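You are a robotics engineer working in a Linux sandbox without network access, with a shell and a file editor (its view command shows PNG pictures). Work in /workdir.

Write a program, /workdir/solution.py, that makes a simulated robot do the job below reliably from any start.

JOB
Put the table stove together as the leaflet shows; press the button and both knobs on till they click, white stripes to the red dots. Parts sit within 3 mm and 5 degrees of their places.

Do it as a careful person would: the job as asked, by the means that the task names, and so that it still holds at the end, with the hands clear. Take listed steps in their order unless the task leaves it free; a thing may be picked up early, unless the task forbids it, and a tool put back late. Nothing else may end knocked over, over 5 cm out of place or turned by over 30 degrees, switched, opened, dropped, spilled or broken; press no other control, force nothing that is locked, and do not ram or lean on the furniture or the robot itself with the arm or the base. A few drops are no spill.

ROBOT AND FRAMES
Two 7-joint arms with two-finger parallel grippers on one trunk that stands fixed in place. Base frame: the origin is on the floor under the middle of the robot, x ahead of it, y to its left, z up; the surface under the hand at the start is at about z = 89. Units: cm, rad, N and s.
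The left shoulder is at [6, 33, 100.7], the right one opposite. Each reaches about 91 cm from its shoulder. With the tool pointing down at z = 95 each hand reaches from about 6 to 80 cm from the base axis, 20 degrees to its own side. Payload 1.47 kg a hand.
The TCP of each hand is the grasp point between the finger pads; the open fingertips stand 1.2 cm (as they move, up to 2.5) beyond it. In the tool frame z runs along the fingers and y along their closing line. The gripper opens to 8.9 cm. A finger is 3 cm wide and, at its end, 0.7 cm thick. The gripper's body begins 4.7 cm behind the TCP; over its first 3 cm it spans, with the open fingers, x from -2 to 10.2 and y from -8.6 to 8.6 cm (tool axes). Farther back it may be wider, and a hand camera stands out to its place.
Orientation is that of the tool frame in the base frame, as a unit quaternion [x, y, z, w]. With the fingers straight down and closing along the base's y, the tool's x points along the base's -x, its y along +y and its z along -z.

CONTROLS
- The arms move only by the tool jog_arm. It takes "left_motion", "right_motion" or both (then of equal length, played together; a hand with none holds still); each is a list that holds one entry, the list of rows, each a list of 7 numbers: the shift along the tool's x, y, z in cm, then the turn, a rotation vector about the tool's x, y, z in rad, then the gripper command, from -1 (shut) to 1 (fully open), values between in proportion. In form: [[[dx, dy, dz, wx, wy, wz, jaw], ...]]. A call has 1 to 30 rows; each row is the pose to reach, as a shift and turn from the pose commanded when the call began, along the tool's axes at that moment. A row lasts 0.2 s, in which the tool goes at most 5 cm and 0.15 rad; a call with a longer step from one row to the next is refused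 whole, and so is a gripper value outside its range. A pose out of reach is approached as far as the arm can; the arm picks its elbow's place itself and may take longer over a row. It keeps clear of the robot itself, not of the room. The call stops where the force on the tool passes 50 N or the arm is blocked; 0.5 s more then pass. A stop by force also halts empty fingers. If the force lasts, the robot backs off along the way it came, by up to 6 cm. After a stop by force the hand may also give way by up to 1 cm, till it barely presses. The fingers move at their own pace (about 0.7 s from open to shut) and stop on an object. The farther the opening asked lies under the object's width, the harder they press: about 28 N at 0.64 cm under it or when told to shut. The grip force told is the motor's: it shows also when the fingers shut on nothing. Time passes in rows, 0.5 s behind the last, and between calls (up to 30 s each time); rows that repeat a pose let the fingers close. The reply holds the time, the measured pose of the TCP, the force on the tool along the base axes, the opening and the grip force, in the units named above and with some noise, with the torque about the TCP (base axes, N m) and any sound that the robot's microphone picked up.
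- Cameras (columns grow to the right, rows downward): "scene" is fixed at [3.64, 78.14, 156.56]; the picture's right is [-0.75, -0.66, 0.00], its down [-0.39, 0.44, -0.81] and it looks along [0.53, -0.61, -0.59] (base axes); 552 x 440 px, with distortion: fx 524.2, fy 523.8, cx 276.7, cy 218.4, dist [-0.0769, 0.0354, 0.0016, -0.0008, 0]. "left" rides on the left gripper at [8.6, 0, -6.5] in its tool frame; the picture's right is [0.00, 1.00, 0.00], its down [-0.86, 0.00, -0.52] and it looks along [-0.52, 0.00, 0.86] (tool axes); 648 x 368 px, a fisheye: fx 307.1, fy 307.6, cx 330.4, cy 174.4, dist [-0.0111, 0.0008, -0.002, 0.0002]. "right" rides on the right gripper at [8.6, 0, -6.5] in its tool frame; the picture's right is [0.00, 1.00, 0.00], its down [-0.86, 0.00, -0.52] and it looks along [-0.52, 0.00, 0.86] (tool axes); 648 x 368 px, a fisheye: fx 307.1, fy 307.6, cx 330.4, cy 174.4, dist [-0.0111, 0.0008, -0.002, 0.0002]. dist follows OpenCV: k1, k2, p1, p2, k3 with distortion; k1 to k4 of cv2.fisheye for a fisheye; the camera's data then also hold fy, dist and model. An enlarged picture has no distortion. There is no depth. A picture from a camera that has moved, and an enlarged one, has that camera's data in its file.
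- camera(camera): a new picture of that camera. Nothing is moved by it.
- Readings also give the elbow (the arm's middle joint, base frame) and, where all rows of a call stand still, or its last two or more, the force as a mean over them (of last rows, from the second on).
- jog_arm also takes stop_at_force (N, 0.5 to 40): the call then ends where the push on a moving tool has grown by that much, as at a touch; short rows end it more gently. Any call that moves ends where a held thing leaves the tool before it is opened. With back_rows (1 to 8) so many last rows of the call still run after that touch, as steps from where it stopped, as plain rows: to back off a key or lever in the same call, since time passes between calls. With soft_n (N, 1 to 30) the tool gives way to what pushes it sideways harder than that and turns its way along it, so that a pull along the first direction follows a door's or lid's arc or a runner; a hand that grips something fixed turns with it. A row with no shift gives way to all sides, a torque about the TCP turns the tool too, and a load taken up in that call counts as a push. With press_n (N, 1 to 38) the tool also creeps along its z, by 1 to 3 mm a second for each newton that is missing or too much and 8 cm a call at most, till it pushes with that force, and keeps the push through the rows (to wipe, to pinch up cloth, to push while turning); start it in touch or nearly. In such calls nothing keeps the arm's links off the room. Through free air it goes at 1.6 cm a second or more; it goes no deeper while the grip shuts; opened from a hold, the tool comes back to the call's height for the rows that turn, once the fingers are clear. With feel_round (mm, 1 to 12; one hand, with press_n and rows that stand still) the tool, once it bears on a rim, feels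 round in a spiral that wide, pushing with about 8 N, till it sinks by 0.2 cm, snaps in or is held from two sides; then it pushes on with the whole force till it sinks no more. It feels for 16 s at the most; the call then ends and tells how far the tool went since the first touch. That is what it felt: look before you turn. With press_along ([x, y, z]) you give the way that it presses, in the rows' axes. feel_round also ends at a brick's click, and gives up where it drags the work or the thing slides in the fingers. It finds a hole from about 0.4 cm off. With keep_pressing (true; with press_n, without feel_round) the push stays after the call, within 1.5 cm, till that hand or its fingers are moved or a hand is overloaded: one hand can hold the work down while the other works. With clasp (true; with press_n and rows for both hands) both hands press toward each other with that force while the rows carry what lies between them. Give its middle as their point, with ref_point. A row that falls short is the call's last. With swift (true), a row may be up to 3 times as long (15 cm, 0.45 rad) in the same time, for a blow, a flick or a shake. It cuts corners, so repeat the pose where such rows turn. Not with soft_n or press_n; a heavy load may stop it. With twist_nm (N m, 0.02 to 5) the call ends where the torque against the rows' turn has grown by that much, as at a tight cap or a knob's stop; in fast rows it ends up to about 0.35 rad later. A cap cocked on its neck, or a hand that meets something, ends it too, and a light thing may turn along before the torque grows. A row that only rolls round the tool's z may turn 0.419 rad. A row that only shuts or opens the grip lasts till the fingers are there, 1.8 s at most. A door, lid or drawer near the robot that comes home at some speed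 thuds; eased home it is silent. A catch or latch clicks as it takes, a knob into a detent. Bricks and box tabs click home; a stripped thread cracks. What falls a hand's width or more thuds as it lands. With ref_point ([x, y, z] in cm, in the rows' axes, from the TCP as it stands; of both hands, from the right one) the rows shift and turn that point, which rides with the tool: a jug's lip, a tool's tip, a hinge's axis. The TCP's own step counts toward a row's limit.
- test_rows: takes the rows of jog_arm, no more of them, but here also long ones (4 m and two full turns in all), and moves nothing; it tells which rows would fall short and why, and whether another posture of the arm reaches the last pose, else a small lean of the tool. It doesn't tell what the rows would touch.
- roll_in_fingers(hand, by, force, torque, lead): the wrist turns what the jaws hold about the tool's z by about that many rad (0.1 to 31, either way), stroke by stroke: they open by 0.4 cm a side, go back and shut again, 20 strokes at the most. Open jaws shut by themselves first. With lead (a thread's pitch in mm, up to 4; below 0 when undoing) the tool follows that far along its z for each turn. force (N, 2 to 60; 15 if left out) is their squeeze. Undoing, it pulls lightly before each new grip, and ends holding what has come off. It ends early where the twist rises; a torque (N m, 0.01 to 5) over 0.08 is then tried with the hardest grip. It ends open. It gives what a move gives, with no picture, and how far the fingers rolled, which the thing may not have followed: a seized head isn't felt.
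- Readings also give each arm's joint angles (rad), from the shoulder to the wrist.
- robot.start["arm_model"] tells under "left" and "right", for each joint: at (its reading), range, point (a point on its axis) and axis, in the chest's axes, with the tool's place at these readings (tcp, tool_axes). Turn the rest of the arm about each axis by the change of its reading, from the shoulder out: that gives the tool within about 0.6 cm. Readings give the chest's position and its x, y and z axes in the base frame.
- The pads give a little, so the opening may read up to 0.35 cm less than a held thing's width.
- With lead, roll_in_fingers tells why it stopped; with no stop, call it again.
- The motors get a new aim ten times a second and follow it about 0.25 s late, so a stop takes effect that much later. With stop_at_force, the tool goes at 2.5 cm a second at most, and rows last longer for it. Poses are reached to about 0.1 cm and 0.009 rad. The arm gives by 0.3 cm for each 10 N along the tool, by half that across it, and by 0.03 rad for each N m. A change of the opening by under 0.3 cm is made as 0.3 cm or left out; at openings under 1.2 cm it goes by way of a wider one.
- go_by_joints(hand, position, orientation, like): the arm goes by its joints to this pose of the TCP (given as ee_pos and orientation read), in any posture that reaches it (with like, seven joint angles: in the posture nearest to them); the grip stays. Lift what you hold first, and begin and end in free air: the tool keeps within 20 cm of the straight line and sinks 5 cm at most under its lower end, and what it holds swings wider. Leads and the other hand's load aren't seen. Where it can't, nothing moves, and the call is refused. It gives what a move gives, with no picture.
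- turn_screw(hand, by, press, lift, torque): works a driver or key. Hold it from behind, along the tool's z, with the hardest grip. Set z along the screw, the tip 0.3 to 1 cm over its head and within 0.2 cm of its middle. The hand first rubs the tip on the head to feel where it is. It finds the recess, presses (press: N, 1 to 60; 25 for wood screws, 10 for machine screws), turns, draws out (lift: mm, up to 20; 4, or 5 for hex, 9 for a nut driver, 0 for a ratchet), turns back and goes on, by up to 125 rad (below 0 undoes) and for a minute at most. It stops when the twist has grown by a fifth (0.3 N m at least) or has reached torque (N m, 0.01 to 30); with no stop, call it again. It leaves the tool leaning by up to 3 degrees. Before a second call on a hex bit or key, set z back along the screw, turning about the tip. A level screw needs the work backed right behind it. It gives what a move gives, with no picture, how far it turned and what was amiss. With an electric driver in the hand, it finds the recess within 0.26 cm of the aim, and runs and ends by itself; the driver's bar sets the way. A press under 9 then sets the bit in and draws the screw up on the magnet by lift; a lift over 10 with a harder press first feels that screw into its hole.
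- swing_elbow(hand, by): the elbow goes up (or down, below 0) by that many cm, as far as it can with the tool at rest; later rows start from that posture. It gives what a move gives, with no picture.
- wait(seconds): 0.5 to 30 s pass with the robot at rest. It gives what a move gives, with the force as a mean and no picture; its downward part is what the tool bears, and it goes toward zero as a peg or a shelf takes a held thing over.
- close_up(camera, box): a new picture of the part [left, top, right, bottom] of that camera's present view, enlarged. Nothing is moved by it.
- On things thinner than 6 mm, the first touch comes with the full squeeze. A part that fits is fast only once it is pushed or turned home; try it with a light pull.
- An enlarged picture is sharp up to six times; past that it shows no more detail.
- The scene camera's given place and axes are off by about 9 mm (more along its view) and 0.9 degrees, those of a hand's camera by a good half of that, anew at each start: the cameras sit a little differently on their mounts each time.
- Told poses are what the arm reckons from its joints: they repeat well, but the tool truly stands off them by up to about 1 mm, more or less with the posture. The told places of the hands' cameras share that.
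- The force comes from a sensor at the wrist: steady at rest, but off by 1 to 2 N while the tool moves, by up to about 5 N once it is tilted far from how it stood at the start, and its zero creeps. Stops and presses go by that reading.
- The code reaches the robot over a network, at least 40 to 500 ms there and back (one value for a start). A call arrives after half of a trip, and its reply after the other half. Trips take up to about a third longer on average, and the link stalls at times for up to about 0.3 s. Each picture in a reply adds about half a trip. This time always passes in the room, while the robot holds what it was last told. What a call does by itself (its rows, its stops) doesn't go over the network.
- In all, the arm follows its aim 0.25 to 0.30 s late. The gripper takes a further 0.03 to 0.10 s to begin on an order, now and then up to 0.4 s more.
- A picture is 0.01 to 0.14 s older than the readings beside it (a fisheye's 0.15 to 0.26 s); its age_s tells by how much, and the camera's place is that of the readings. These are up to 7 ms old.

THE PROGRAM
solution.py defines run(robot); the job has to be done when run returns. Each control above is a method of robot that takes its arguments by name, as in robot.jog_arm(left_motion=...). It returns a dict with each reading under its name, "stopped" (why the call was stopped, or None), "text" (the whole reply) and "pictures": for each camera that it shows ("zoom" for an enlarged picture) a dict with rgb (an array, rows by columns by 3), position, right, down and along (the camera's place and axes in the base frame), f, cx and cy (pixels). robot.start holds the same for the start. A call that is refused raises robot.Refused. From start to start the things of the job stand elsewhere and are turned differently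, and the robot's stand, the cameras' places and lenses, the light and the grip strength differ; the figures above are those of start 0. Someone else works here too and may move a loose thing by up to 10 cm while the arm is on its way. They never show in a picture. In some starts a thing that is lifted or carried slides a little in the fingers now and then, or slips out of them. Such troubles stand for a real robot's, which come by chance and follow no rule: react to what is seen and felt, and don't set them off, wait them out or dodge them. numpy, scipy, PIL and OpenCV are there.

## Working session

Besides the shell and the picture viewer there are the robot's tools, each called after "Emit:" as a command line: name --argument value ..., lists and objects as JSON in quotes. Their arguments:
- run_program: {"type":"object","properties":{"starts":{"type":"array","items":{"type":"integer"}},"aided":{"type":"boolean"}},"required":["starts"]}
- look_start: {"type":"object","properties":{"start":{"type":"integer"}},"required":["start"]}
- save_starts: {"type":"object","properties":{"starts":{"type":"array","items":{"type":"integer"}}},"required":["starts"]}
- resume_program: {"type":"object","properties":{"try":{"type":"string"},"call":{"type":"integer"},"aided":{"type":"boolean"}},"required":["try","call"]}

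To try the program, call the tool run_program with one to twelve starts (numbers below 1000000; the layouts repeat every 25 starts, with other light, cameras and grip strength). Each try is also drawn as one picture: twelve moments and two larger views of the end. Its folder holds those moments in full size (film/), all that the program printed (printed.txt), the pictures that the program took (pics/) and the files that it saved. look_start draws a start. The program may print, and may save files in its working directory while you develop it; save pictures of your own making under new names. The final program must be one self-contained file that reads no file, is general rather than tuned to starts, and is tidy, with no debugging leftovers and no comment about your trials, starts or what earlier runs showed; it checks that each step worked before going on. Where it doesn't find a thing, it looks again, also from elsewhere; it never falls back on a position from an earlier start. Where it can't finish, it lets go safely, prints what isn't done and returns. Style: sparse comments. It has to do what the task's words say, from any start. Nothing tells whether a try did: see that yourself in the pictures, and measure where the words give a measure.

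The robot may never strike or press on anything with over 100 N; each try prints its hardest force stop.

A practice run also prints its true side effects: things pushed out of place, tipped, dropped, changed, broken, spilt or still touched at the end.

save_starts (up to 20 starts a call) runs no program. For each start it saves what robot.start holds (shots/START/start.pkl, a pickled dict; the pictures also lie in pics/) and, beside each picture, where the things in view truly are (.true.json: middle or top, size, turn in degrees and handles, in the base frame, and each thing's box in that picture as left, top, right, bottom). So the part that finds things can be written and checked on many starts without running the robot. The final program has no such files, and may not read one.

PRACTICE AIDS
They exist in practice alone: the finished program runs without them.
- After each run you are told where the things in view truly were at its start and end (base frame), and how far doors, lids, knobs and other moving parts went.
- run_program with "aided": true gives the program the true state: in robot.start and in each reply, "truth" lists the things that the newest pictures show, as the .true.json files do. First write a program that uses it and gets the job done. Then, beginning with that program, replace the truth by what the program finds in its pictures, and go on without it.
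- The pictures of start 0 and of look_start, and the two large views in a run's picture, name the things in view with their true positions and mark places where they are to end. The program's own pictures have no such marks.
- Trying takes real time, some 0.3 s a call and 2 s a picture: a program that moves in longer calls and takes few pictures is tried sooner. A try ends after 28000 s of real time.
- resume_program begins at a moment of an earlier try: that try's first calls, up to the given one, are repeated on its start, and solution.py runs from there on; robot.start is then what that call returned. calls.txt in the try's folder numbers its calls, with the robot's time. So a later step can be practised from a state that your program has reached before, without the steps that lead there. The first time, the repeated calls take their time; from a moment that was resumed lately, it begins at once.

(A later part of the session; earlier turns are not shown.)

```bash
                plan = self.seek(step)
                self.take(plan)
                self.carry(step, plan)
                self.align(step, plan)
                self.lower(step, plan)
                self.let_go(plan)
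                return self.check(step, plan.hand)
            except Trouble as trouble:
                print(f"{step.name}: {trouble}")
                note("trouble", self.busy)
                if plan is None:
                    return
                if plan.held is not None and plan.hand.opening > 0.3:
                    self.set_down(plan)
                self.let_go(plan)
                self.clear(plan.hand)

    def run(self):
        self.find_stove()
        for side in (-1, 1):
            self.calibrate(self.hands[side])
        while self.todo:
            note("step", self.todo[0])
            self.do(self.todo[0])
            self.done.append(self.todo.pop(0))
        self.move(self.busy, self.rest(self.busy))


SLIDES = ([(0, 0, 0), (0, -0.1, 0.1), (0, -0.4, 0), (0.4, 0, 0), (-0.4, 0, 0)],)


def clicked(hand):
    return "snap" in hand.heard or "click" in hand.heard


def over_stove(pose):
    return bool(np.all((pose[:2, 3] > STOVE_BODY[:, :2].min(0)) & (pose[:2, 3] < STOVE_BODY[:, :2].max(0))))


def run(robot):
    Job(robot).run()
E
python3 - <<'E'
p='/workdir/src/z_dev.py'; s=open(p).read()
s=s.replace('p, n, t = outline(view, shape, pose)','p, n, t, _ = outline(view, shape, pose)')
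a=s.index('def note('); b=s.index('def job_elbow')
s=s[:a]+'''def note(what, *a):
    job = _D['job']
    if what == 'calibrated':
        hand, seen, r, x = a
        print(' calib', hand.name, x[:6], six_of(job.stove @ upright(*x[6:])), [round(f.score, 2) for _, f in seen], 'rms', np.sqrt(np.mean(r[7:].reshape(-1, 6) ** 2, axis=1)).round(1))
    elif what == 'survey':
        view, fits = a
        sc = {id(p): s for s, k, p in fits}
        print(' survey', ' '.join(f"{k.name}:{sc[id(p)]:.2f}({p[0,3]:.1f},{p[1,3]:.1f},{p[2,3]:.1f})" for k, p in job.loose))
        _draw(view, [(k.shape, p, f"{k.name} {sc[id(p)]:.2f}") for k, p in job.loose], 'survey')
    elif what == 'examine':
        kind, view, f = a
        print(' examine', round(f.score, 2), None if f.pose is None else f.pose[:3, 3].round(2))
        if f.score < 0.65: _draw(view, [] if f.pose is None else [(kind.shape, f.pose)], 'examine')
    elif what == 'examined':
        kind, views, f = a
        print(' examined', round(f.score, 2), six_of(f.pose), _true(kind, f.pose))
        _draw(views[-1], [(kind.shape, f.pose)], 'examined')
    elif what == 'gripped':
        plan, = a; h = plan.hand; t, l = h.angles(h.pose)
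        print(' gripped', h.name, 'w', h.opening, 'F', h.reading('grasp_force'), f'turn {t:.2f} lean {np.linalg.norm(l):.2f}', 'gap', round(gripper_gap(plan.pick, plan.kind.width + 1.4, job.obstacles(plan.part)), 2))
    elif what == 'tight':
        _D['tight'] = a[0].score
    elif what == 'held':
        hand, kind, view, pose, axes, f = a
        print(' held', round(_D['tight'], 2), round(f.score, 2), six_of(inv(axes) @ f.pose @ inv(pose) @ axes), 'w', hand.opening, _true(kind, f.pose))
        _draw(view, [(kind.shape, f.pose)], 'held')
    elif what == 'stove':
        step, view, old, f = a
        print(' stove', round(f.score, 2), round(f.shown, 2), six_of(inv(old @ step.seat) @ f.pose @ step.seat))
        if f.score < 0.85: _draw(view, [(STOVE.shape, f.pose)], 'stove')
    elif what in ('lowered', 'pressed', 'felt'):
        step, plan = a; hand = plan.hand
        print('', what, plan.carried[:3, 3] - job.seat(step)[:3, 3], 'F', hand.reading('contact_force'), 'w', hand.opening)
    elif what == 'check':
        step, view, seat, f = a
        print(' check', round(f.score, 2), six_of(inv(seat) @ f.pose), _true(step.kind, seat))
        _draw(view, [(step.kind.shape, f.pose)], 'check')
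    elif what == 'trouble':
        print('TROUBLE at call', _D['n'], a[0].pose[:3, 3], 'w', a[0].opening)
        job.robot.wait(seconds=2)
        r = job.robot.camera(camera='scene'); a[0].look()
        for t in (r.get('truth') or []) + (_D.get('last') or []):
            if job.todo[0].kind.name.split()[-1] in t['name']: print('      ', t['name'], t['centre'], t['yaw'], t['tilt'])
    elif what == 'step':
        print('STEP', a[0].name, 'call', _D['n'], 't', max(h.state['t'] for h in job.hands.values()))
    else:
        print(' ', what, *a)
'''+s[b:]
s=s.replace("            if name == 'swing_elbow': print(","            if name == 'swing_elbow' and 0: print(")
s=s.replace("< -44 and","< -42 and")
s=s.replace("    finally: print('END calls'","    finally: print('\\n' + '.' * 2500 + '\\nEND calls'") if 0 else s
open(p,'w').write(s)
E
cat > tmp/rep.py <<'E'
"""summarise runs: only the unusual lines"""
import sys,re,numpy as np
def vec(s): return np.array(s.split(),float)
for f in sys.argv[1:]:
    print('==',f); n=''; k=0
    for l in open(f+'/printed.txt'):
        l=l.rstrip(); w=l.split(); show=True
        if not w: continue
        V=[vec(v) for v in re.findall(r'\[([-\d\.\se+]+)\]',l)]
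        if w[0]=='STEP': n=l[5:].split(' call')[0].replace(' on the ','/'); k=0; show=False
        elif w[0]=='calib': show=V[-1].max()>2.5 or len(V[-1])<5
        elif w[0]=='survey': k+=1; show=k>1
        elif w[0]=='examine': show=float(w[1])<0.58
        elif w[0]=='examined': show=float(w[1])<0.6 or (len(V)>1 and abs(V[1]).max()>0.17)
        elif w[0]=='gripped': show=float(w[-1])<0.6 or float(w[5])<20
        elif w[0]=='held':
            g='grate' in n
            show=float(w[2])<0.6 or abs(V[0][[0,2]]).max()>(0.2 if g else 0.13) or abs(V[0][3:]).max()>(0.14 if g else 0.04) or (len(V)>1 and abs(V[1]).max()>0.2)
        elif w[0]=='stove': show=float(w[1])<0.8 or abs(V[0][:3]).max()>0.2
        elif w[0]=='lowered': show=V[0][2]>0.25
        elif w[0]=='pressed': show=False
        elif w[0]=='check': show=float(w[1])<0.55 or abs(V[0][:3]).max()>0.16 or abs(V[0][3:]).max()>0.04
        elif re.match(r"\s+\d+ jog_arm \[('TOUCH'|'heard: snap'|, )+\]$",l): show=False
        if show: print('  ',n,'|',l.strip()[:230])
E
sed -i 's/l\[5:\].split(. call.)\[0\],int/l[5:].split(" call")[0].replace(" on the ","\/"),int/' tmp/pick.py
./build.sh; python3 -c "import solution"; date
```

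```text
1174 solution.py
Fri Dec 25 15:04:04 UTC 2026
```

Emit:
run_program --starts '[7,9]' --aided true

```text
start 7: the program ran to its end; ended at 534 s after 339 calls; force stops 0; side effects: none; picture: runs/009_start7/film.png
truly, at the start (base frame, cm): table stove middle [65.6, -1.8, 92.6], turned -94.0 degrees; brass mixing tube middle [52.7, 39.0, 90.5], turned -94.0 degrees; large burner crown middle [60.1, 37.8, 90.9], turned -94.0 degrees; large burner lid middle [59.5, 28.2, 90.1], turned -94.0 degrees; stove grate middle [76.9, 35.7, 91.8], turned -26.0 degrees; brass mixing tube middle [51.2, -29.3, 90.5], turned 90.0 degrees; small burner crown middle [60.0, -30.7, 90.9], turned -87.0 degrees; small burner lid middle [60.5, -40.3, 90.1], turned -87.0 degrees; stove grate middle [77.5, -37.8, 91.8], turned -160.0 degrees; stove knob middle [51.9, 28.0, 90.6], turned -94.0 degrees; stove knob middle [53.0, -41.4, 90.6], turned -87.0 degrees; igniter button middle [52.7, -35.6, 90.1], turned -87.0 degrees
truly, at the end (base frame, cm): table stove middle [65.6, -1.8, 92.6], turned -94.0 degrees; large burner crown middle [68.7, 7.9, 96.5], turned -112.0 degrees; large burner lid middle [68.7, 7.9, 98.1], turned -113.0 degrees; stove grate middle [68.7, 7.9, 97.6], turned -5.0 degrees; small burner crown middle [67.2, -11.8, 96.5], turned -62.0 degrees; small burner lid middle [67.2, -11.7, 98.1], turned -47.0 degrees; stove grate middle [67.2, -11.7, 97.6], turned 176.0 degrees; stove knob middle [55.9, 4.4, 96.2], turned -94.0 degrees; stove knob middle [55.1, -6.4, 96.2], turned -95.0 degrees; igniter button middle [56.6, 13.0, 95.8], turned -61.0 degrees; grey stove parts tray middle [65.8, 32.6, 89.5], turned -94.0 degrees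; white stove parts tray middle [66.2, -35.2, 89.5], turned -87.0 degrees
92 0.19 [ 0.062 -0.007  0.058 -0.    -0.    -0.   ]
     278 jog_arm ['TOUCH']
 lowered [0.037 0.016 0.596] F [-0.3  0.  -0.4] w 1.19
     279 jog_arm ['the left tool went since the first touch: [-0.04, 0.01, -0.5]', 'stopped in row 8 (left hand): it sank and bears again, or is held from two sides; the commanded pose is now the measured one']
 felt [-0.01   0.027  0.106] F [-0.6  0.1  1.5] w 1.19
 pressed [ 0.006 -0.006  0.076] F [-5.3  2.7 14.5] w 1.19
     281 jog_arm ['heard: snap']
 pressed [ 0.046 -0.044 -0.054] F [-11.6   6.   28.1] w 1.19
 check 0.9 [-0.002  0.007  0.076  0.002  0.005  0.003] TRUE d=[-0.09   0.007 -0.027] yaw -4.0 tilt 0
STEP knob on the right call 285 t 446.6
 survey button:0.94(52.6,-35.7,89.3) knob:0.92(53.0,-41.4,89.3) knob:0.48(43.7,-22.8,89.3)
 examine 0.85 [ 53.01 -41.37  89.39]
 examine 0.89 [ 53.01 -41.36  89.43]
 examined 0.96 [ 53.015 -41.366  89.435   0.      0.      0.051] TRUE d=[-0.015 -0.034 -0.04 ] yaw 3.0 tilt 0
 gripped right w 1.19 F 27.8 turn 0.22 lean 0.00 gap 2.13
 held 0.97 0.97 [ 0.021 -0.005 -0.005 -0.     0.009  0.001] w 1.19 TRUE d=[-0.077 -0.048 -0.071] yaw 3.0 tilt 0
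 held 0.81 0.84 [-0.066 -0.004 -0.092 -0.    -0.008  0.   ] w 1.19 TRUE d=[ 0.039 -0.025  0.061] yaw -5.0 tilt 1
 stove 0.96 0.14 [-0.028  0.006 -0.022 -0.     0.     0.001]
 lowered [0.042 0.015 0.085] F [-1.2 -0.7  2.6] w 1.19
 pressed [0.05  0.013 0.065] F [-5.9 -2.8 14.8] w 1.19
     308 jog_arm ['heard: snap']
 pressed [ 0.021  0.024 -0.105] F [-11.7  -5.3  27.7] w 1.19
 check 0.91 [ 0.015  0.015  0.024  0.     0.002 -0.001] TRUE d=[-0.038 -0.033 -0.006] yaw -5.0 tilt 0
STEP button on the left call 312 t 489.3
 survey button:0.94(52.6,-35.7,89.3)
 examine 0.81 [ 52.69 -35.57  89.36]
 examine 0.93 [ 52.75 -35.56  89.37]
 examined 0.92 [ 52.683 -35.566  89.245   0.      0.      0.   ] TRUE d=[ 0.017 -0.034  0.105] yaw 3.0 tilt 0
 gripped right w 1.8 F 27.9 turn 0.06 lean 0.20 gap 9.12
 held 0.81 0.96 [ 0.075 -0.009  0.168 -0.004 -0.001  0.   ] w 1.8 TRUE d=[-0.018 -0.04  -0.021] yaw 3.0 tilt 0
 held 0.97 0.97 [ 0.002 -0.003  0.002 -0.001 -0.001 -0.   ] w 1.8 TRUE d=[-0.028  0.006  0.057] yaw 29.0 tilt 0
 stove 0.97 0.16 [-0.009  0.008 -0.011  0.     0.    -0.   ]
 lowered [0.03  0.013 0.137] F [-0.7 -0.6  3. ] w 1.8
     333 jog_arm ['heard: snap']
 pressed [ 0.05  -0.011  0.009] F [-4.8 -4.1 14.1] w 1.8
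 check 0.98 [ 0.027 -0.01   0.044 -0.001 -0.001 -0.   ] TRUE d=[0.004 0.014 0.061] yaw 29.0 tilt 0
END calls 339 cpu 25.6 elbow -40.97

start 9: the program ran to its end; ended at 545 s after 324 calls; force stops 0; side effects: none; picture: runs/009_start9/film.png
truly, at the start (base frame, cm): table stove middle [62.4, 14.9, 92.6], turned -91.0 degrees; brass mixing tube middle [46.9, 54.3, 90.5], turned -94.0 degrees; large burner crown middle [54.4, 53.2, 90.9], turned -94.0 degrees; large burner lid middle [55.1, 44.1, 90.1], turned -66.0 degrees; stove grate middle [70.7, 45.1, 91.8], turned -17.0 degrees; brass mixing tube middle [43.0, -8.0, 90.1], turned -73.0 degrees; small burner crown middle [56.5, -15.2, 90.9], turned -49.0 degrees; small burner lid middle [54.5, -23.8, 90.1], turned -90.0 degrees; stove grate middle [68.5, -19.0, 92.0], turned -90.0 degrees; stove knob middle [46.2, 43.4, 90.6], turned -94.0 degrees; stove knob middle [47.0, -24.5, 90.6], turned -90.0 degrees; igniter button middle [47.0, -18.7, 90.1], turned -90.0 degrees
truly, at the end (base frame, cm): table stove middle [62.4, 14.9, 92.6], turned -91.0 degrees; large burner crown middle [64.8, 24.7, 96.5], turned -139.0 degrees; large burner lid middle [64.9, 24.7, 98.1], turned -6.0 degrees; stove grate middle [64.8, 24.7, 97.6], turned -1.0 degrees; small burner crown middle [64.6, 5.1, 96.5], turned -34.0 degrees; small burner lid middle [64.5, 5.1, 98.1], turned -75.0 degrees; stove grate middle [64.6, 5.1, 97.6], turned -91.0 degrees; stove knob middle [52.4, 20.4, 96.2], turned -91.0 degrees; igniter button middle [52.5, 29.0, 95.8], turned -45.0 degrees; grey stove parts tray middle [60.0, 48.0, 89.5], turned -94.0 degrees

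 stove 0.95 0.16 [ 0.074  0.022  0.038 -0.    -0.    -0.006]
 lowered [0.017 0.003 0.115] F [-2.4 -0.2  4.8] w 1.19
 pressed [ 0.017 -0.007  0.095] F [-7.   1.4 14.5] w 1.19
     263 jog_arm ['heard: snap']
 pressed [ 0.032 -0.03   0.005] F [-13.9   3.5  27.3] w 1.19
 check 0.95 [ 0.038 -0.022  0.068  0.001  0.001  0.005] TRUE d=[-0.04  -0.041 -0.018] yaw -1.0 tilt 0
STEP knob on the right call 267 t 438.4
 survey knob:1.00(47.0,-24.6,89.3) button:0.95(46.9,-18.8,89.3) knob:0.55(87.8,1.7,89.3)
 examine 0.88 [ 47.09 -24.45  89.38]
 examine 0.92 [ 47.11 -24.43  89.4 ]
 examined 0.99 [ 47.085 -24.443  89.366   0.      0.      0.002] TRUE d=[-0.085 -0.057  0.029] yaw 0.0 tilt 0
 gripped right w 1.19 F 28.1 turn -0.21 lean 0.00 gap 2.1
 held 1.03 1.03 [ 0.003  0.134  0.008  0.002 -0.001 -0.001] w 1.19 TRUE d=[-0.028 -0.029  0.084] yaw 0.0 tilt 0
 held 1.04 1.04 [-0.001  0.002 -0.002  0.001 -0.001  0.   ] w 1.19 TRUE d=[-0.106 -0.036  0.04 ] yaw -1.0 tilt 0
 stove 0.97 0.12 [0.035 0.012 0.    0.    0.    0.006]
     288 jog_arm ['TOUCH']
 lowered [0.042 0.014 0.533] F [-1.  -0.2  0.2] w 1.19
     289 jog_arm ['the right tool went since the first touch: [-0.08, -0.12, 0.04]', 'stopped in row 8 (right hand): it sank and bears again, or is held from two sides; the commanded pose is now the measured one']
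 felt [0.014 0.006 0.117] F [-0.2  0.   2.5] w 1.19
     290 jog_arm ['heard: snap']
 pressed [-0.004  0.04  -0.013] F [-3.9 -2.5 14.5] w 1.19
 check 0.94 [ 0.003  0.014  0.009  0.     0.001 -0.001] TRUE d=[-0.13  -0.054 -0.018] yaw -1.0 tilt 0
STEP button on the left call 294 t 490.5
 survey button:1.00(47.0,-18.8,89.3)
    ELBOW 299 [-7.09, -42.69, 125.6] [27.0, -32.96, 122.13]
 examine 0.68 [ 47.12 -18.73  89.46]
 examine 0.9 [ 47.14 -18.69  89.46]
 examined 0.86 [ 47.147 -18.709  89.485   0.      0.      0.   ] TRUE d=[-0.147  0.009 -0.135] yaw 0.0 tilt 0
 gripped left w 1.8 F 27.8 turn 0.12 lean 0.10 gap 7.46
 held 1.02 1.02 [-0.007  0.055 -0.025  0.006 -0.004 -0.   ] w 1.8 TRUE d=[-0.108  0.061 -0.07 ] yaw 0.0 tilt 0
 held 0.8 0.8 [-0.001 -0.002  0.001  0.001  0.001  0.   ] w 1.8 TRUE d=[-0.108  0.008 -0.001] yaw 45.0 tilt 0
 stove 0.93 0.11 [ 0.056 -0.043  0.006 -0.    -0.    -0.004]
 lowered [0.065 0.003 0.162] F [-1.4 -0.3  4.4] w 1.8
     318 jog_arm ['heard: snap']
 pressed [0.062 0.043 0.053] F [-4.2  0.7 13.4] w 1.8
 check 0.92 [ 0.043  0.048  0.042  0.    -0.004 -0.   ] TRUE d=[-0.029 -0.009  0.031] yaw 45.0 tilt 0
END calls 324 cpu 23.3 elbow -44.4
```

```bash
cd /workdir; python3 tmp/rep.py runs/009*; grep -h -E "pressed|lowered|snap" runs/009_start7/printed.txt | tail -14
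```

```text
== runs/009_start7
   tube/right | examine 0.0 None
   tube/right | survey tube:1.00(55.4,-31.6,89.3) knob:0.92(53.0,-41.4,89.3) grate:0.91(77.5,-37.7,89.2) button:0.89(52.6,-35.6,89.3) small crown:0.74(60.0,-30.6,89.3) large crown:0.54(60.4,-38.8,89.3) small crown:0.53(83.1,-39.5,89.3)
   small crown/right | survey button:0.94(52.6,-35.8,89.3) knob:0.92(52.9,-41.5,89.3) grate:0.92(77.5,-37.8,89.2) small crown:0.72(60.0,-30.7,89.3) small lid:0.57(60.4,-40.4,89.3) small crown:0.48(83.2,-39.7,89.3)
   small crown/right | examine 0.17 [ 59.73 -30.29  89.38]
   small crown/right | survey button:1.00(52.6,-35.7,89.3) knob:0.92(52.9,-41.5,89.3) grate:0.91(77.5,-37.8,89.2) knob:0.65(59.9,-31.7,89.3) small crown:0.53(83.1,-39.6,89.3) small crown:0.49(60.5,-39.3,89.3)
   small crown/right | examine 0.31 [ 60.68 -40.22  88.86]
   small crown/right | survey button:1.00(52.7,-35.9,89.3) small crown:0.80(60.0,-30.8,89.3) small lid:0.65(38.6,-6.0,89.3) button:0.50(33.3,-9.3,89.3)
   knob/left | lowered [0.037 0.016 0.596] F [-0.3  0.  -0.4] w 1.19
   knob/left | 279 jog_arm ['the left tool went since the first touch: [-0.04, 0.01, -0.5]', 'stopped in row 8 (left hand): it sank and bears again, or is held from two sides; the commanded pose is now the measured one']
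   knob/left | felt [-0.01   0.027  0.106] F [-0.6  0.1  1.5] w 1.19
   button/left | held 0.81 0.96 [ 0.075 -0.009  0.168 -0.004 -0.001  0.   ] w 1.8 TRUE d=[-0.018 -0.04  -0.021] yaw 3.0 tilt 0
   button/left | END calls 339 cpu 25.6 elbow -40.97
== runs/009_start9
    | calib right [-0.203  0.707  0.753 -0.007  0.004 -0.007] [64.706 14.934 94.991  0.     0.    -0.007] [1.0, 0.98, 0.99, 1.0] rms [0.4 0.4 0.5 0.4]
   tube/right | survey button:1.00(47.2,-18.8,89.3) small crown:0.98(56.7,-15.1,89.4) grate:0.86(68.7,-18.8,89.4) tube:0.82(43.2,-7.8,89.3) small lid:0.70(35.6,6.3,89.3) button:0.60(32.0,1.7,89.3) large crown:0.57(54.3,-21.1,89.3) large lid:0.54(
   tube/right | ELBOW 61 [5.4, -44.4, 128.2] [39.26, -9.97, 104.75]
   tube/right | ELBOW 63 [5.4, -44.4, 128.2] [39.27, -9.96, 104.75]
   knob/right | lowered [0.042 0.014 0.533] F [-1.  -0.2  0.2] w 1.19
   knob/right | 289 jog_arm ['the right tool went since the first touch: [-0.08, -0.12, 0.04]', 'stopped in row 8 (right hand): it sank and bears again, or is held from two sides; the commanded pose is now the measured one']
   knob/right | felt [0.014 0.006 0.117] F [-0.2  0.   2.5] w 1.19
   button/left | ELBOW 299 [-7.09, -42.69, 125.6] [27.0, -32.96, 122.13]
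   button/left | END calls 324 cpu 23.3 elbow -44.4
 lowered [ 0.056  0.009 -0.017] F [0.3 0.2 1.7] w 4.68
 lowered [ 0.039  0.003 -0.01 ] F [ 0.1 -0.1 -1.1] w 0.61
 lowered [0.07  0.008 0.012] F [-0.1  0.1 -1.2] w 0.61
 lowered [0.037 0.016 0.596] F [-0.3  0.  -0.4] w 1.19
 pressed [ 0.006 -0.006  0.076] F [-5.3  2.7 14.5] w 1.19
     281 jog_arm ['heard: snap']
 pressed [ 0.046 -0.044 -0.054] F [-11.6   6.   28.1] w 1.19
 lowered [0.042 0.015 0.085] F [-1.2 -0.7  2.6] w 1.19
 pressed [0.05  0.013 0.065] F [-5.9 -2.8 14.8] w 1.19
     308 jog_arm ['heard: snap']
 pressed [ 0.021  0.024 -0.105] F [-11.7  -5.3  27.7] w 1.19
 lowered [0.03  0.013 0.137] F [-0.7 -0.6  3. ] w 1.8
     333 jog_arm ['heard: snap']
 pressed [ 0.05  -0.011  0.009] F [-4.8 -4.1 14.1] w 1.8
```

```bash
cd /workdir && cat build.sh && wc -l src/*.py && ls runs | tail -20
```

```text
#!/bin/sh
cd /workdir; cat src/*.py > solution.py; python3 -c "import ast;ast.parse(open('solution.py').read())"; python3 -m pyflakes solution.py 2>/dev/null; wc -l solution.py
    9 src/a_head.py
   91 src/b_geom.py
   60 src/c_vision.py
  125 src/d_fit.py
  112 src/e_models.py
   73 src/f_search.py
  178 src/g_hand.py
  425 src/h_job.py
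  101 src/z_dev.py
 1174 total
002_start0
003_start0
004_start0
005_start0
006_start0
007_start1
007_start2
007_start3
007_start4
007_start5
007_start6
008_start3
009_start7
009_start9
```

```bash
cd /workdir && cat src/a_head.py src/b_geom.py src/c_vision.py src/d_fit.py
```

```text
"""Puts the table stove together: tubes, crowns, lids, grates, knobs, button. Units: cm, rad, N."""
import copy
import math

import cv2
import numpy as np
from scipy.optimize import least_squares
from scipy.spatial import ConvexHull
from scipy.spatial.transform import Rotation


def rigid(turn=np.eye(3), shift=(0, 0, 0)):
    pose = np.eye(4)
    pose[:3, :3], pose[:3, 3] = turn, shift
    return pose


def rot(vector):
    return Rotation.from_rotvec(vector).as_matrix()


def twist(six):
    return rigid(rot(six[3:]), six[:3])


def six_of(pose):
    return np.concatenate([pose[:3, 3], Rotation.from_matrix(pose[:3, :3]).as_rotvec()])


def inv(pose):
    return rigid(pose[:3, :3].T, -pose[:3, 3] @ pose[:3, :3])


def apply(pose, points):
    return np.asarray(points, float) @ pose[:3, :3].T + pose[:3, 3]


def upright(x, y, z, yaw=0.0):
    return rigid(rot([0, 0, yaw]), (x, y, z))


def shifted(pose, x=0.0, y=0.0, z=0.0):
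    return rigid(shift=(x, y, z)) @ pose


def raised_to(pose, z):
    return shifted(pose, z=max(0.0, z - pose[2, 3]))


def yaw_of(pose):
    return math.atan2(pose[1, 0] - pose[0, 1], pose[0, 0] + pose[1, 1])


def tilt_of(pose):
    return math.acos(np.clip(pose[2, 2], -1, 1))


def level(pose):
    return upright(*pose[:3, 3], yaw_of(pose))


def apart(a, b):
    return float(np.hypot(*(a[:2, 3] - b[:2, 3])))


def angle_between(a, b):
    return float(np.linalg.norm(six_of(inv(a) @ b)[3:]))


def wrap(angle):
    return (angle + math.pi) % (2 * math.pi) - math.pi


def ring(radius, z, x=0.0, y=0.0, n=48):
    a = np.arange(n) * 2 * math.pi / n
    return np.column_stack([x + radius * np.cos(a), y + radius * np.sin(a), np.full(n, z)])


def along_loop(loop, step):
    closed = np.vstack([loop, loop[:1]])
    run = np.concatenate([[0], np.cumsum(np.linalg.norm(np.diff(closed, axis=0), axis=1))])
    n = max(8, int(run[-1] / step))
    at = (np.arange(n) + 0.5) * run[-1] / n
    i = np.searchsorted(run, at, side="right") - 1
    way = (closed[i + 1] - closed[i]) / (run[i + 1] - run[i])[:, None]
    return closed[i] + way * (at - run[i])[:, None], way


def cone_of(solid, eye):
    """A convex solid's rim as seen from the eye, and the planes through both (normals outward)."""
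    rays = solid - eye
    mean = (rays / np.linalg.norm(rays, axis=1)[:, None]).mean(0)
    mean /= np.linalg.norm(mean)
    a = np.cross(mean, np.eye(3)[np.argmin(np.abs(mean))])
    a /= np.linalg.norm(a)
    flat = rays @ np.column_stack([a, np.cross(mean, a)]) / np.maximum(rays @ mean, 1e-3)[:, None]
    rim = cv2.convexHull((flat * 1000).astype(np.float32), returnPoints=False).ravel()
    planes = np.cross(rays[rim], np.roll(rays[rim], -1, axis=0))
    planes /= np.maximum(np.linalg.norm(planes, axis=1), 1e-12)[:, None]
    return solid[rim], planes * -np.sign(planes @ mean)[:, None]


# ---------------------------------------------------------------- pictures


class View:
    """A picture, with its camera's told place corrected by the error of its mount."""

    def __init__(self, pic, mount=np.zeros(6)):
        self.rgb = np.ascontiguousarray(pic["rgb"])
        self.told = rigid(np.column_stack([pic["right"], pic["down"], pic["along"]]), pic["position"])
        self.pose = self.told @ twist(mount)
        self.eye = self.pose[:3, 3]
        self.focal = np.array([pic["f"], pic.get("fy", pic["f"])], float)
        self.middle = np.array([pic["cx"], pic["cy"]], float) - 0.5
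        self.fisheye = pic.get("model") == "fisheye"
        self.dist = np.array(pic.get("dist", np.zeros(4)), float)
        self.size = np.array(self.rgb.shape[1::-1])
        self.smooth = cv2.GaussianBlur(self.rgb.astype(np.float32), (0, 0), 0.8 if self.fisheye else 1.2)
        self.covers = []

    def covered(self, solids):
        """The same view, knowing of more convex solids that hide what lies behind them."""
        view = copy.copy(self)
        view.covers = list(self.covers)
        for solid in solids:
            faces = ConvexHull(solid).equations
            view.covers.append((cone_of(solid, self.eye)[1], faces[faces[:, :3] @ self.eye + faces[:, 3] > 0]))
        return view

    def hides(self, points, black=False):
        """Which points lie behind a cover; black ones are lost in front of one as well."""
        hidden = np.zeros(len(points), bool)
        for cone, faces in self.covers:
            in_front = np.any(points @ faces[:, :3].T + faces[:, 3] > 0, axis=1)
            hidden |= (((points - self.eye) @ cone.T).max(axis=1) < 0.15) & (black | ~in_front)
        return hidden

    def scale_at(self, point):
        return self.focal[0] / np.linalg.norm(self.eye - point)

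    def project(self, points, pose=None):
        c = apply(inv(self.pose if pose is None else pose), np.atleast_2d(points))
        if self.fisheye:
            r = np.maximum(np.hypot(c[:, 0], c[:, 1]), 1e-9)
            a = np.arctan2(r, c[:, 2])
            flat = c[:, :2] * (a * np.polyval([*self.dist[3::-1], 1], a * a) / r)[:, None]
        else:
            flat = c[:, :2] / np.maximum(c[:, 2:], 1e-3)
        return flat * self.focal + self.middle

    def shows(self, uv):
        ok = np.all((uv >= 2) & (uv <= self.size - 3), axis=1)
        if self.fisheye:
            ok &= np.hypot(*(uv - self.middle).T) < 1.03 * self.focal[0]
        return ok

    def sample(self, uv):
        uv = uv.astype(np.float32)
        return cv2.remap(self.smooth, uv[..., 0], uv[..., 1], cv2.INTER_LINEAR, borderMode=cv2.BORDER_REPLICATE)


class Shape:
    """Convex solids, whose outline is sought, marks on faces that look up, and creases that show from near."""

    def __init__(self, solids, marks=(), creases=(), tone="black"):
        self.solids, self.marks, self.creases, self.tone = list(solids), list(marks), list(creases), tone
        self.points = np.vstack(self.solids + [m for m, _ in self.marks])
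        self.middle = (self.points.min(0) + self.points.max(0)) / 2
        self.radius = np.linalg.norm(self.points - self.middle, axis=1).max()

    def placed(self, pose):
        return [apply(pose, s) for s in self.solids]


def outline(view, shape, pose):
    """The shape's edges that the view should show (points in the shape's axes, outward normals in the
    picture, tones), and what share of all its edges they are."""
    eye, scale = apply(inv(pose), view.eye), view.scale_at(apply(pose, shape.middle))
    cones = [cone_of(s, eye) for s in shape.solids]
    loops = [(rim, shape.tone, cones[:k] + cones[k + 1:]) for k, (rim, _) in enumerate(cones)]
    marks = shape.marks + [(crease, "any") for crease in shape.creases if scale > 35]
    loops += [(mark, tone, ()) for mark, tone in marks if eye[2] > mark[0, 2]]
    points, ways, centres, tones = [], [], [], []
    for loop, tone, rest in loops:
        p, way = along_loop(loop, max(4 / scale, shape.radius / 150))
        keep = np.ones(len(p), bool)
        for _, planes in rest:
            keep &= ((p - eye) @ planes.T).max(axis=1) > 0.02
        points.append(p[keep])
        ways.append(way[keep])
        centres.append(np.tile(loop.mean(0), (keep.sum(), 1)))
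        tones += [tone] * keep.sum()
    points, ways, centres, tones = np.vstack(points), np.vstack(ways), np.vstack(centres), np.array(tones)
    uv = view.project(apply(pose, points))
    t = view.project(apply(pose, points + 0.01 * ways)) - uv
    normals = np.column_stack([t[:, 1], -t[:, 0]]) / np.maximum(np.hypot(*t.T), 1e-9)[:, None]
    normals *= np.sign(np.sum(normals * (uv - view.project(apply(pose, centres))), axis=1))[:, None]
    keep = view.shows(uv) & ~view.hides(apply(pose, points), tones == "black")
    return points[keep], normals[keep], tones[keep], keep.mean()


def tone_of(rgb, tone):
    """A measure that rises from a thing of that tone to its surroundings."""
    r, g, b = rgb[..., 0], rgb[..., 1], rgb[..., 2]
    if tone == "brass":
        return 1.5 * b - 0.9 * r - 0.6 * g
    if tone == "red":
        return g + 0.5 * b - 1.5 * r
    return (r + g + b) * (-1 / 3 if tone == "white" else 1 / 3)


def find_edges(view, uv, normals, tones, reach):
    """The likeliest edge across each point, within reach: its offset in pixels and its clearness."""
    rgb = view.sample(uv[:, None, :] + normals[:, None, :] * np.arange(-reach - 2, reach + 3)[None, :, None])
    slope = np.zeros((len(uv), 2 * reach + 3))
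    for tone in set(tones):
        measure = tone_of(rgb[tones == tone], tone)
        rise = measure[:, 2:] - measure[:, :-2]
        slope[tones == tone] = np.abs(rise) if tone == "any" else rise
    slope /= rgb.mean(axis=(1, 2))[:, None] + 15
    inner = slope[:, 1:-1]
    peaks = np.where((inner >= slope[:, :-2]) & (inner > slope[:, 2:]), np.maximum(inner, 0), 0)
    offsets = np.arange(-reach, reach + 1)
    best = np.argmax(np.sqrt(np.minimum(peaks, 0.4)) * np.exp(-0.5 * (offsets / reach) ** 2), axis=1)
    rows = np.arange(len(uv))
    a, b, c = slope[rows, best], slope[rows, best + 1], slope[rows, best + 2]
    fine = np.clip(0.5 * (a - c) / np.minimum(a - 2 * b + c, -1e-9), -0.5, 0.5)
    return offsets[best] + fine, np.clip((peaks[rows, best] - 0.025) / 0.06, 0, 1)


class Fit:
    """score: the share of the edges in view that were found in place; shown: the share in view."""

    def __init__(self, pose, score=0.0, shown=0.0, cov=None):
        self.pose, self.score, self.shown, self.cov = pose, score, shown, cov


def best_of(fits):
    return max(fits, key=lambda f: f.score, default=Fit(None))


def fit(views, shape, pose, spread, reach=0.5, axes=None):
    """Moves the shape onto its edges in the views.

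    spread: how far it may be off along and about the axes (its own if none are given); 0 holds it.
    """
    axes = pose if axes is None else axes
    local, spread, six = inv(axes) @ pose, np.array(spread, float), np.zeros(6)
    free = np.flatnonzero(spread)
    slack = 0.01 if len(views) == 1 else 0.035

    def place(x):
        return axes @ twist(x) @ local

    def gaps(x):
        return np.concatenate([np.sum(view.project(apply(place(x), points)) * normals, 1) - target
                               for view, points, normals, target in edges])

    for share in (1.0, 0.6, 0.35, 0.2, 0.1, 0.0):
        now, edges, weight, width, shown = place(six), [], [], [], 0.0
        for view in views:
            points, normals, tones, part = outline(view, shape, now)
            shown = max(shown, part)
            if len(points):
                scale = view.scale_at(apply(now, shape.middle))
                px = int(np.clip(max(share * reach, 2 * slack) * scale, 3, 60))
                uv = view.project(apply(now, points))
                offset, clear = find_edges(view, uv, normals, tones, px)
                edges.append((view, points, normals, np.sum(uv * normals, 1) + offset))
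                weight += list(clear)
                width += [max(0.7, 0.2 * px, slack * scale)] * len(uv)
        if len(weight) < 12:
            return Fit(pose)
        weight, width, gap = np.array(weight), np.array(width), gaps(six)
        jac = np.column_stack([(gaps(six + 1e-4 * np.eye(6)[k]) - gap) / 1e-4 for k in free])
        move, prior = np.zeros(len(free)), 1 / spread[free] ** 2
        for k in range(8):
            r = (gap + jac @ move) / (width * (3.0 if k < 2 and share > 0.3 else 1.0))
            w = weight / (1 + r * r) ** (1 if k < 4 else 2) / (3 * width) ** 2
            info = jac.T @ (jac * w[:, None]) + np.diag(prior)
            move = -np.linalg.solve(info, jac.T @ (w * gap) + prior * six[free])
        six[free] += move
    score = np.mean(np.minimum(2 * weight, 1) * (np.abs(gap + jac @ move) < 2.1 * width))
    return Fit(place(six), float(score), shown, np.linalg.inv(info))
```

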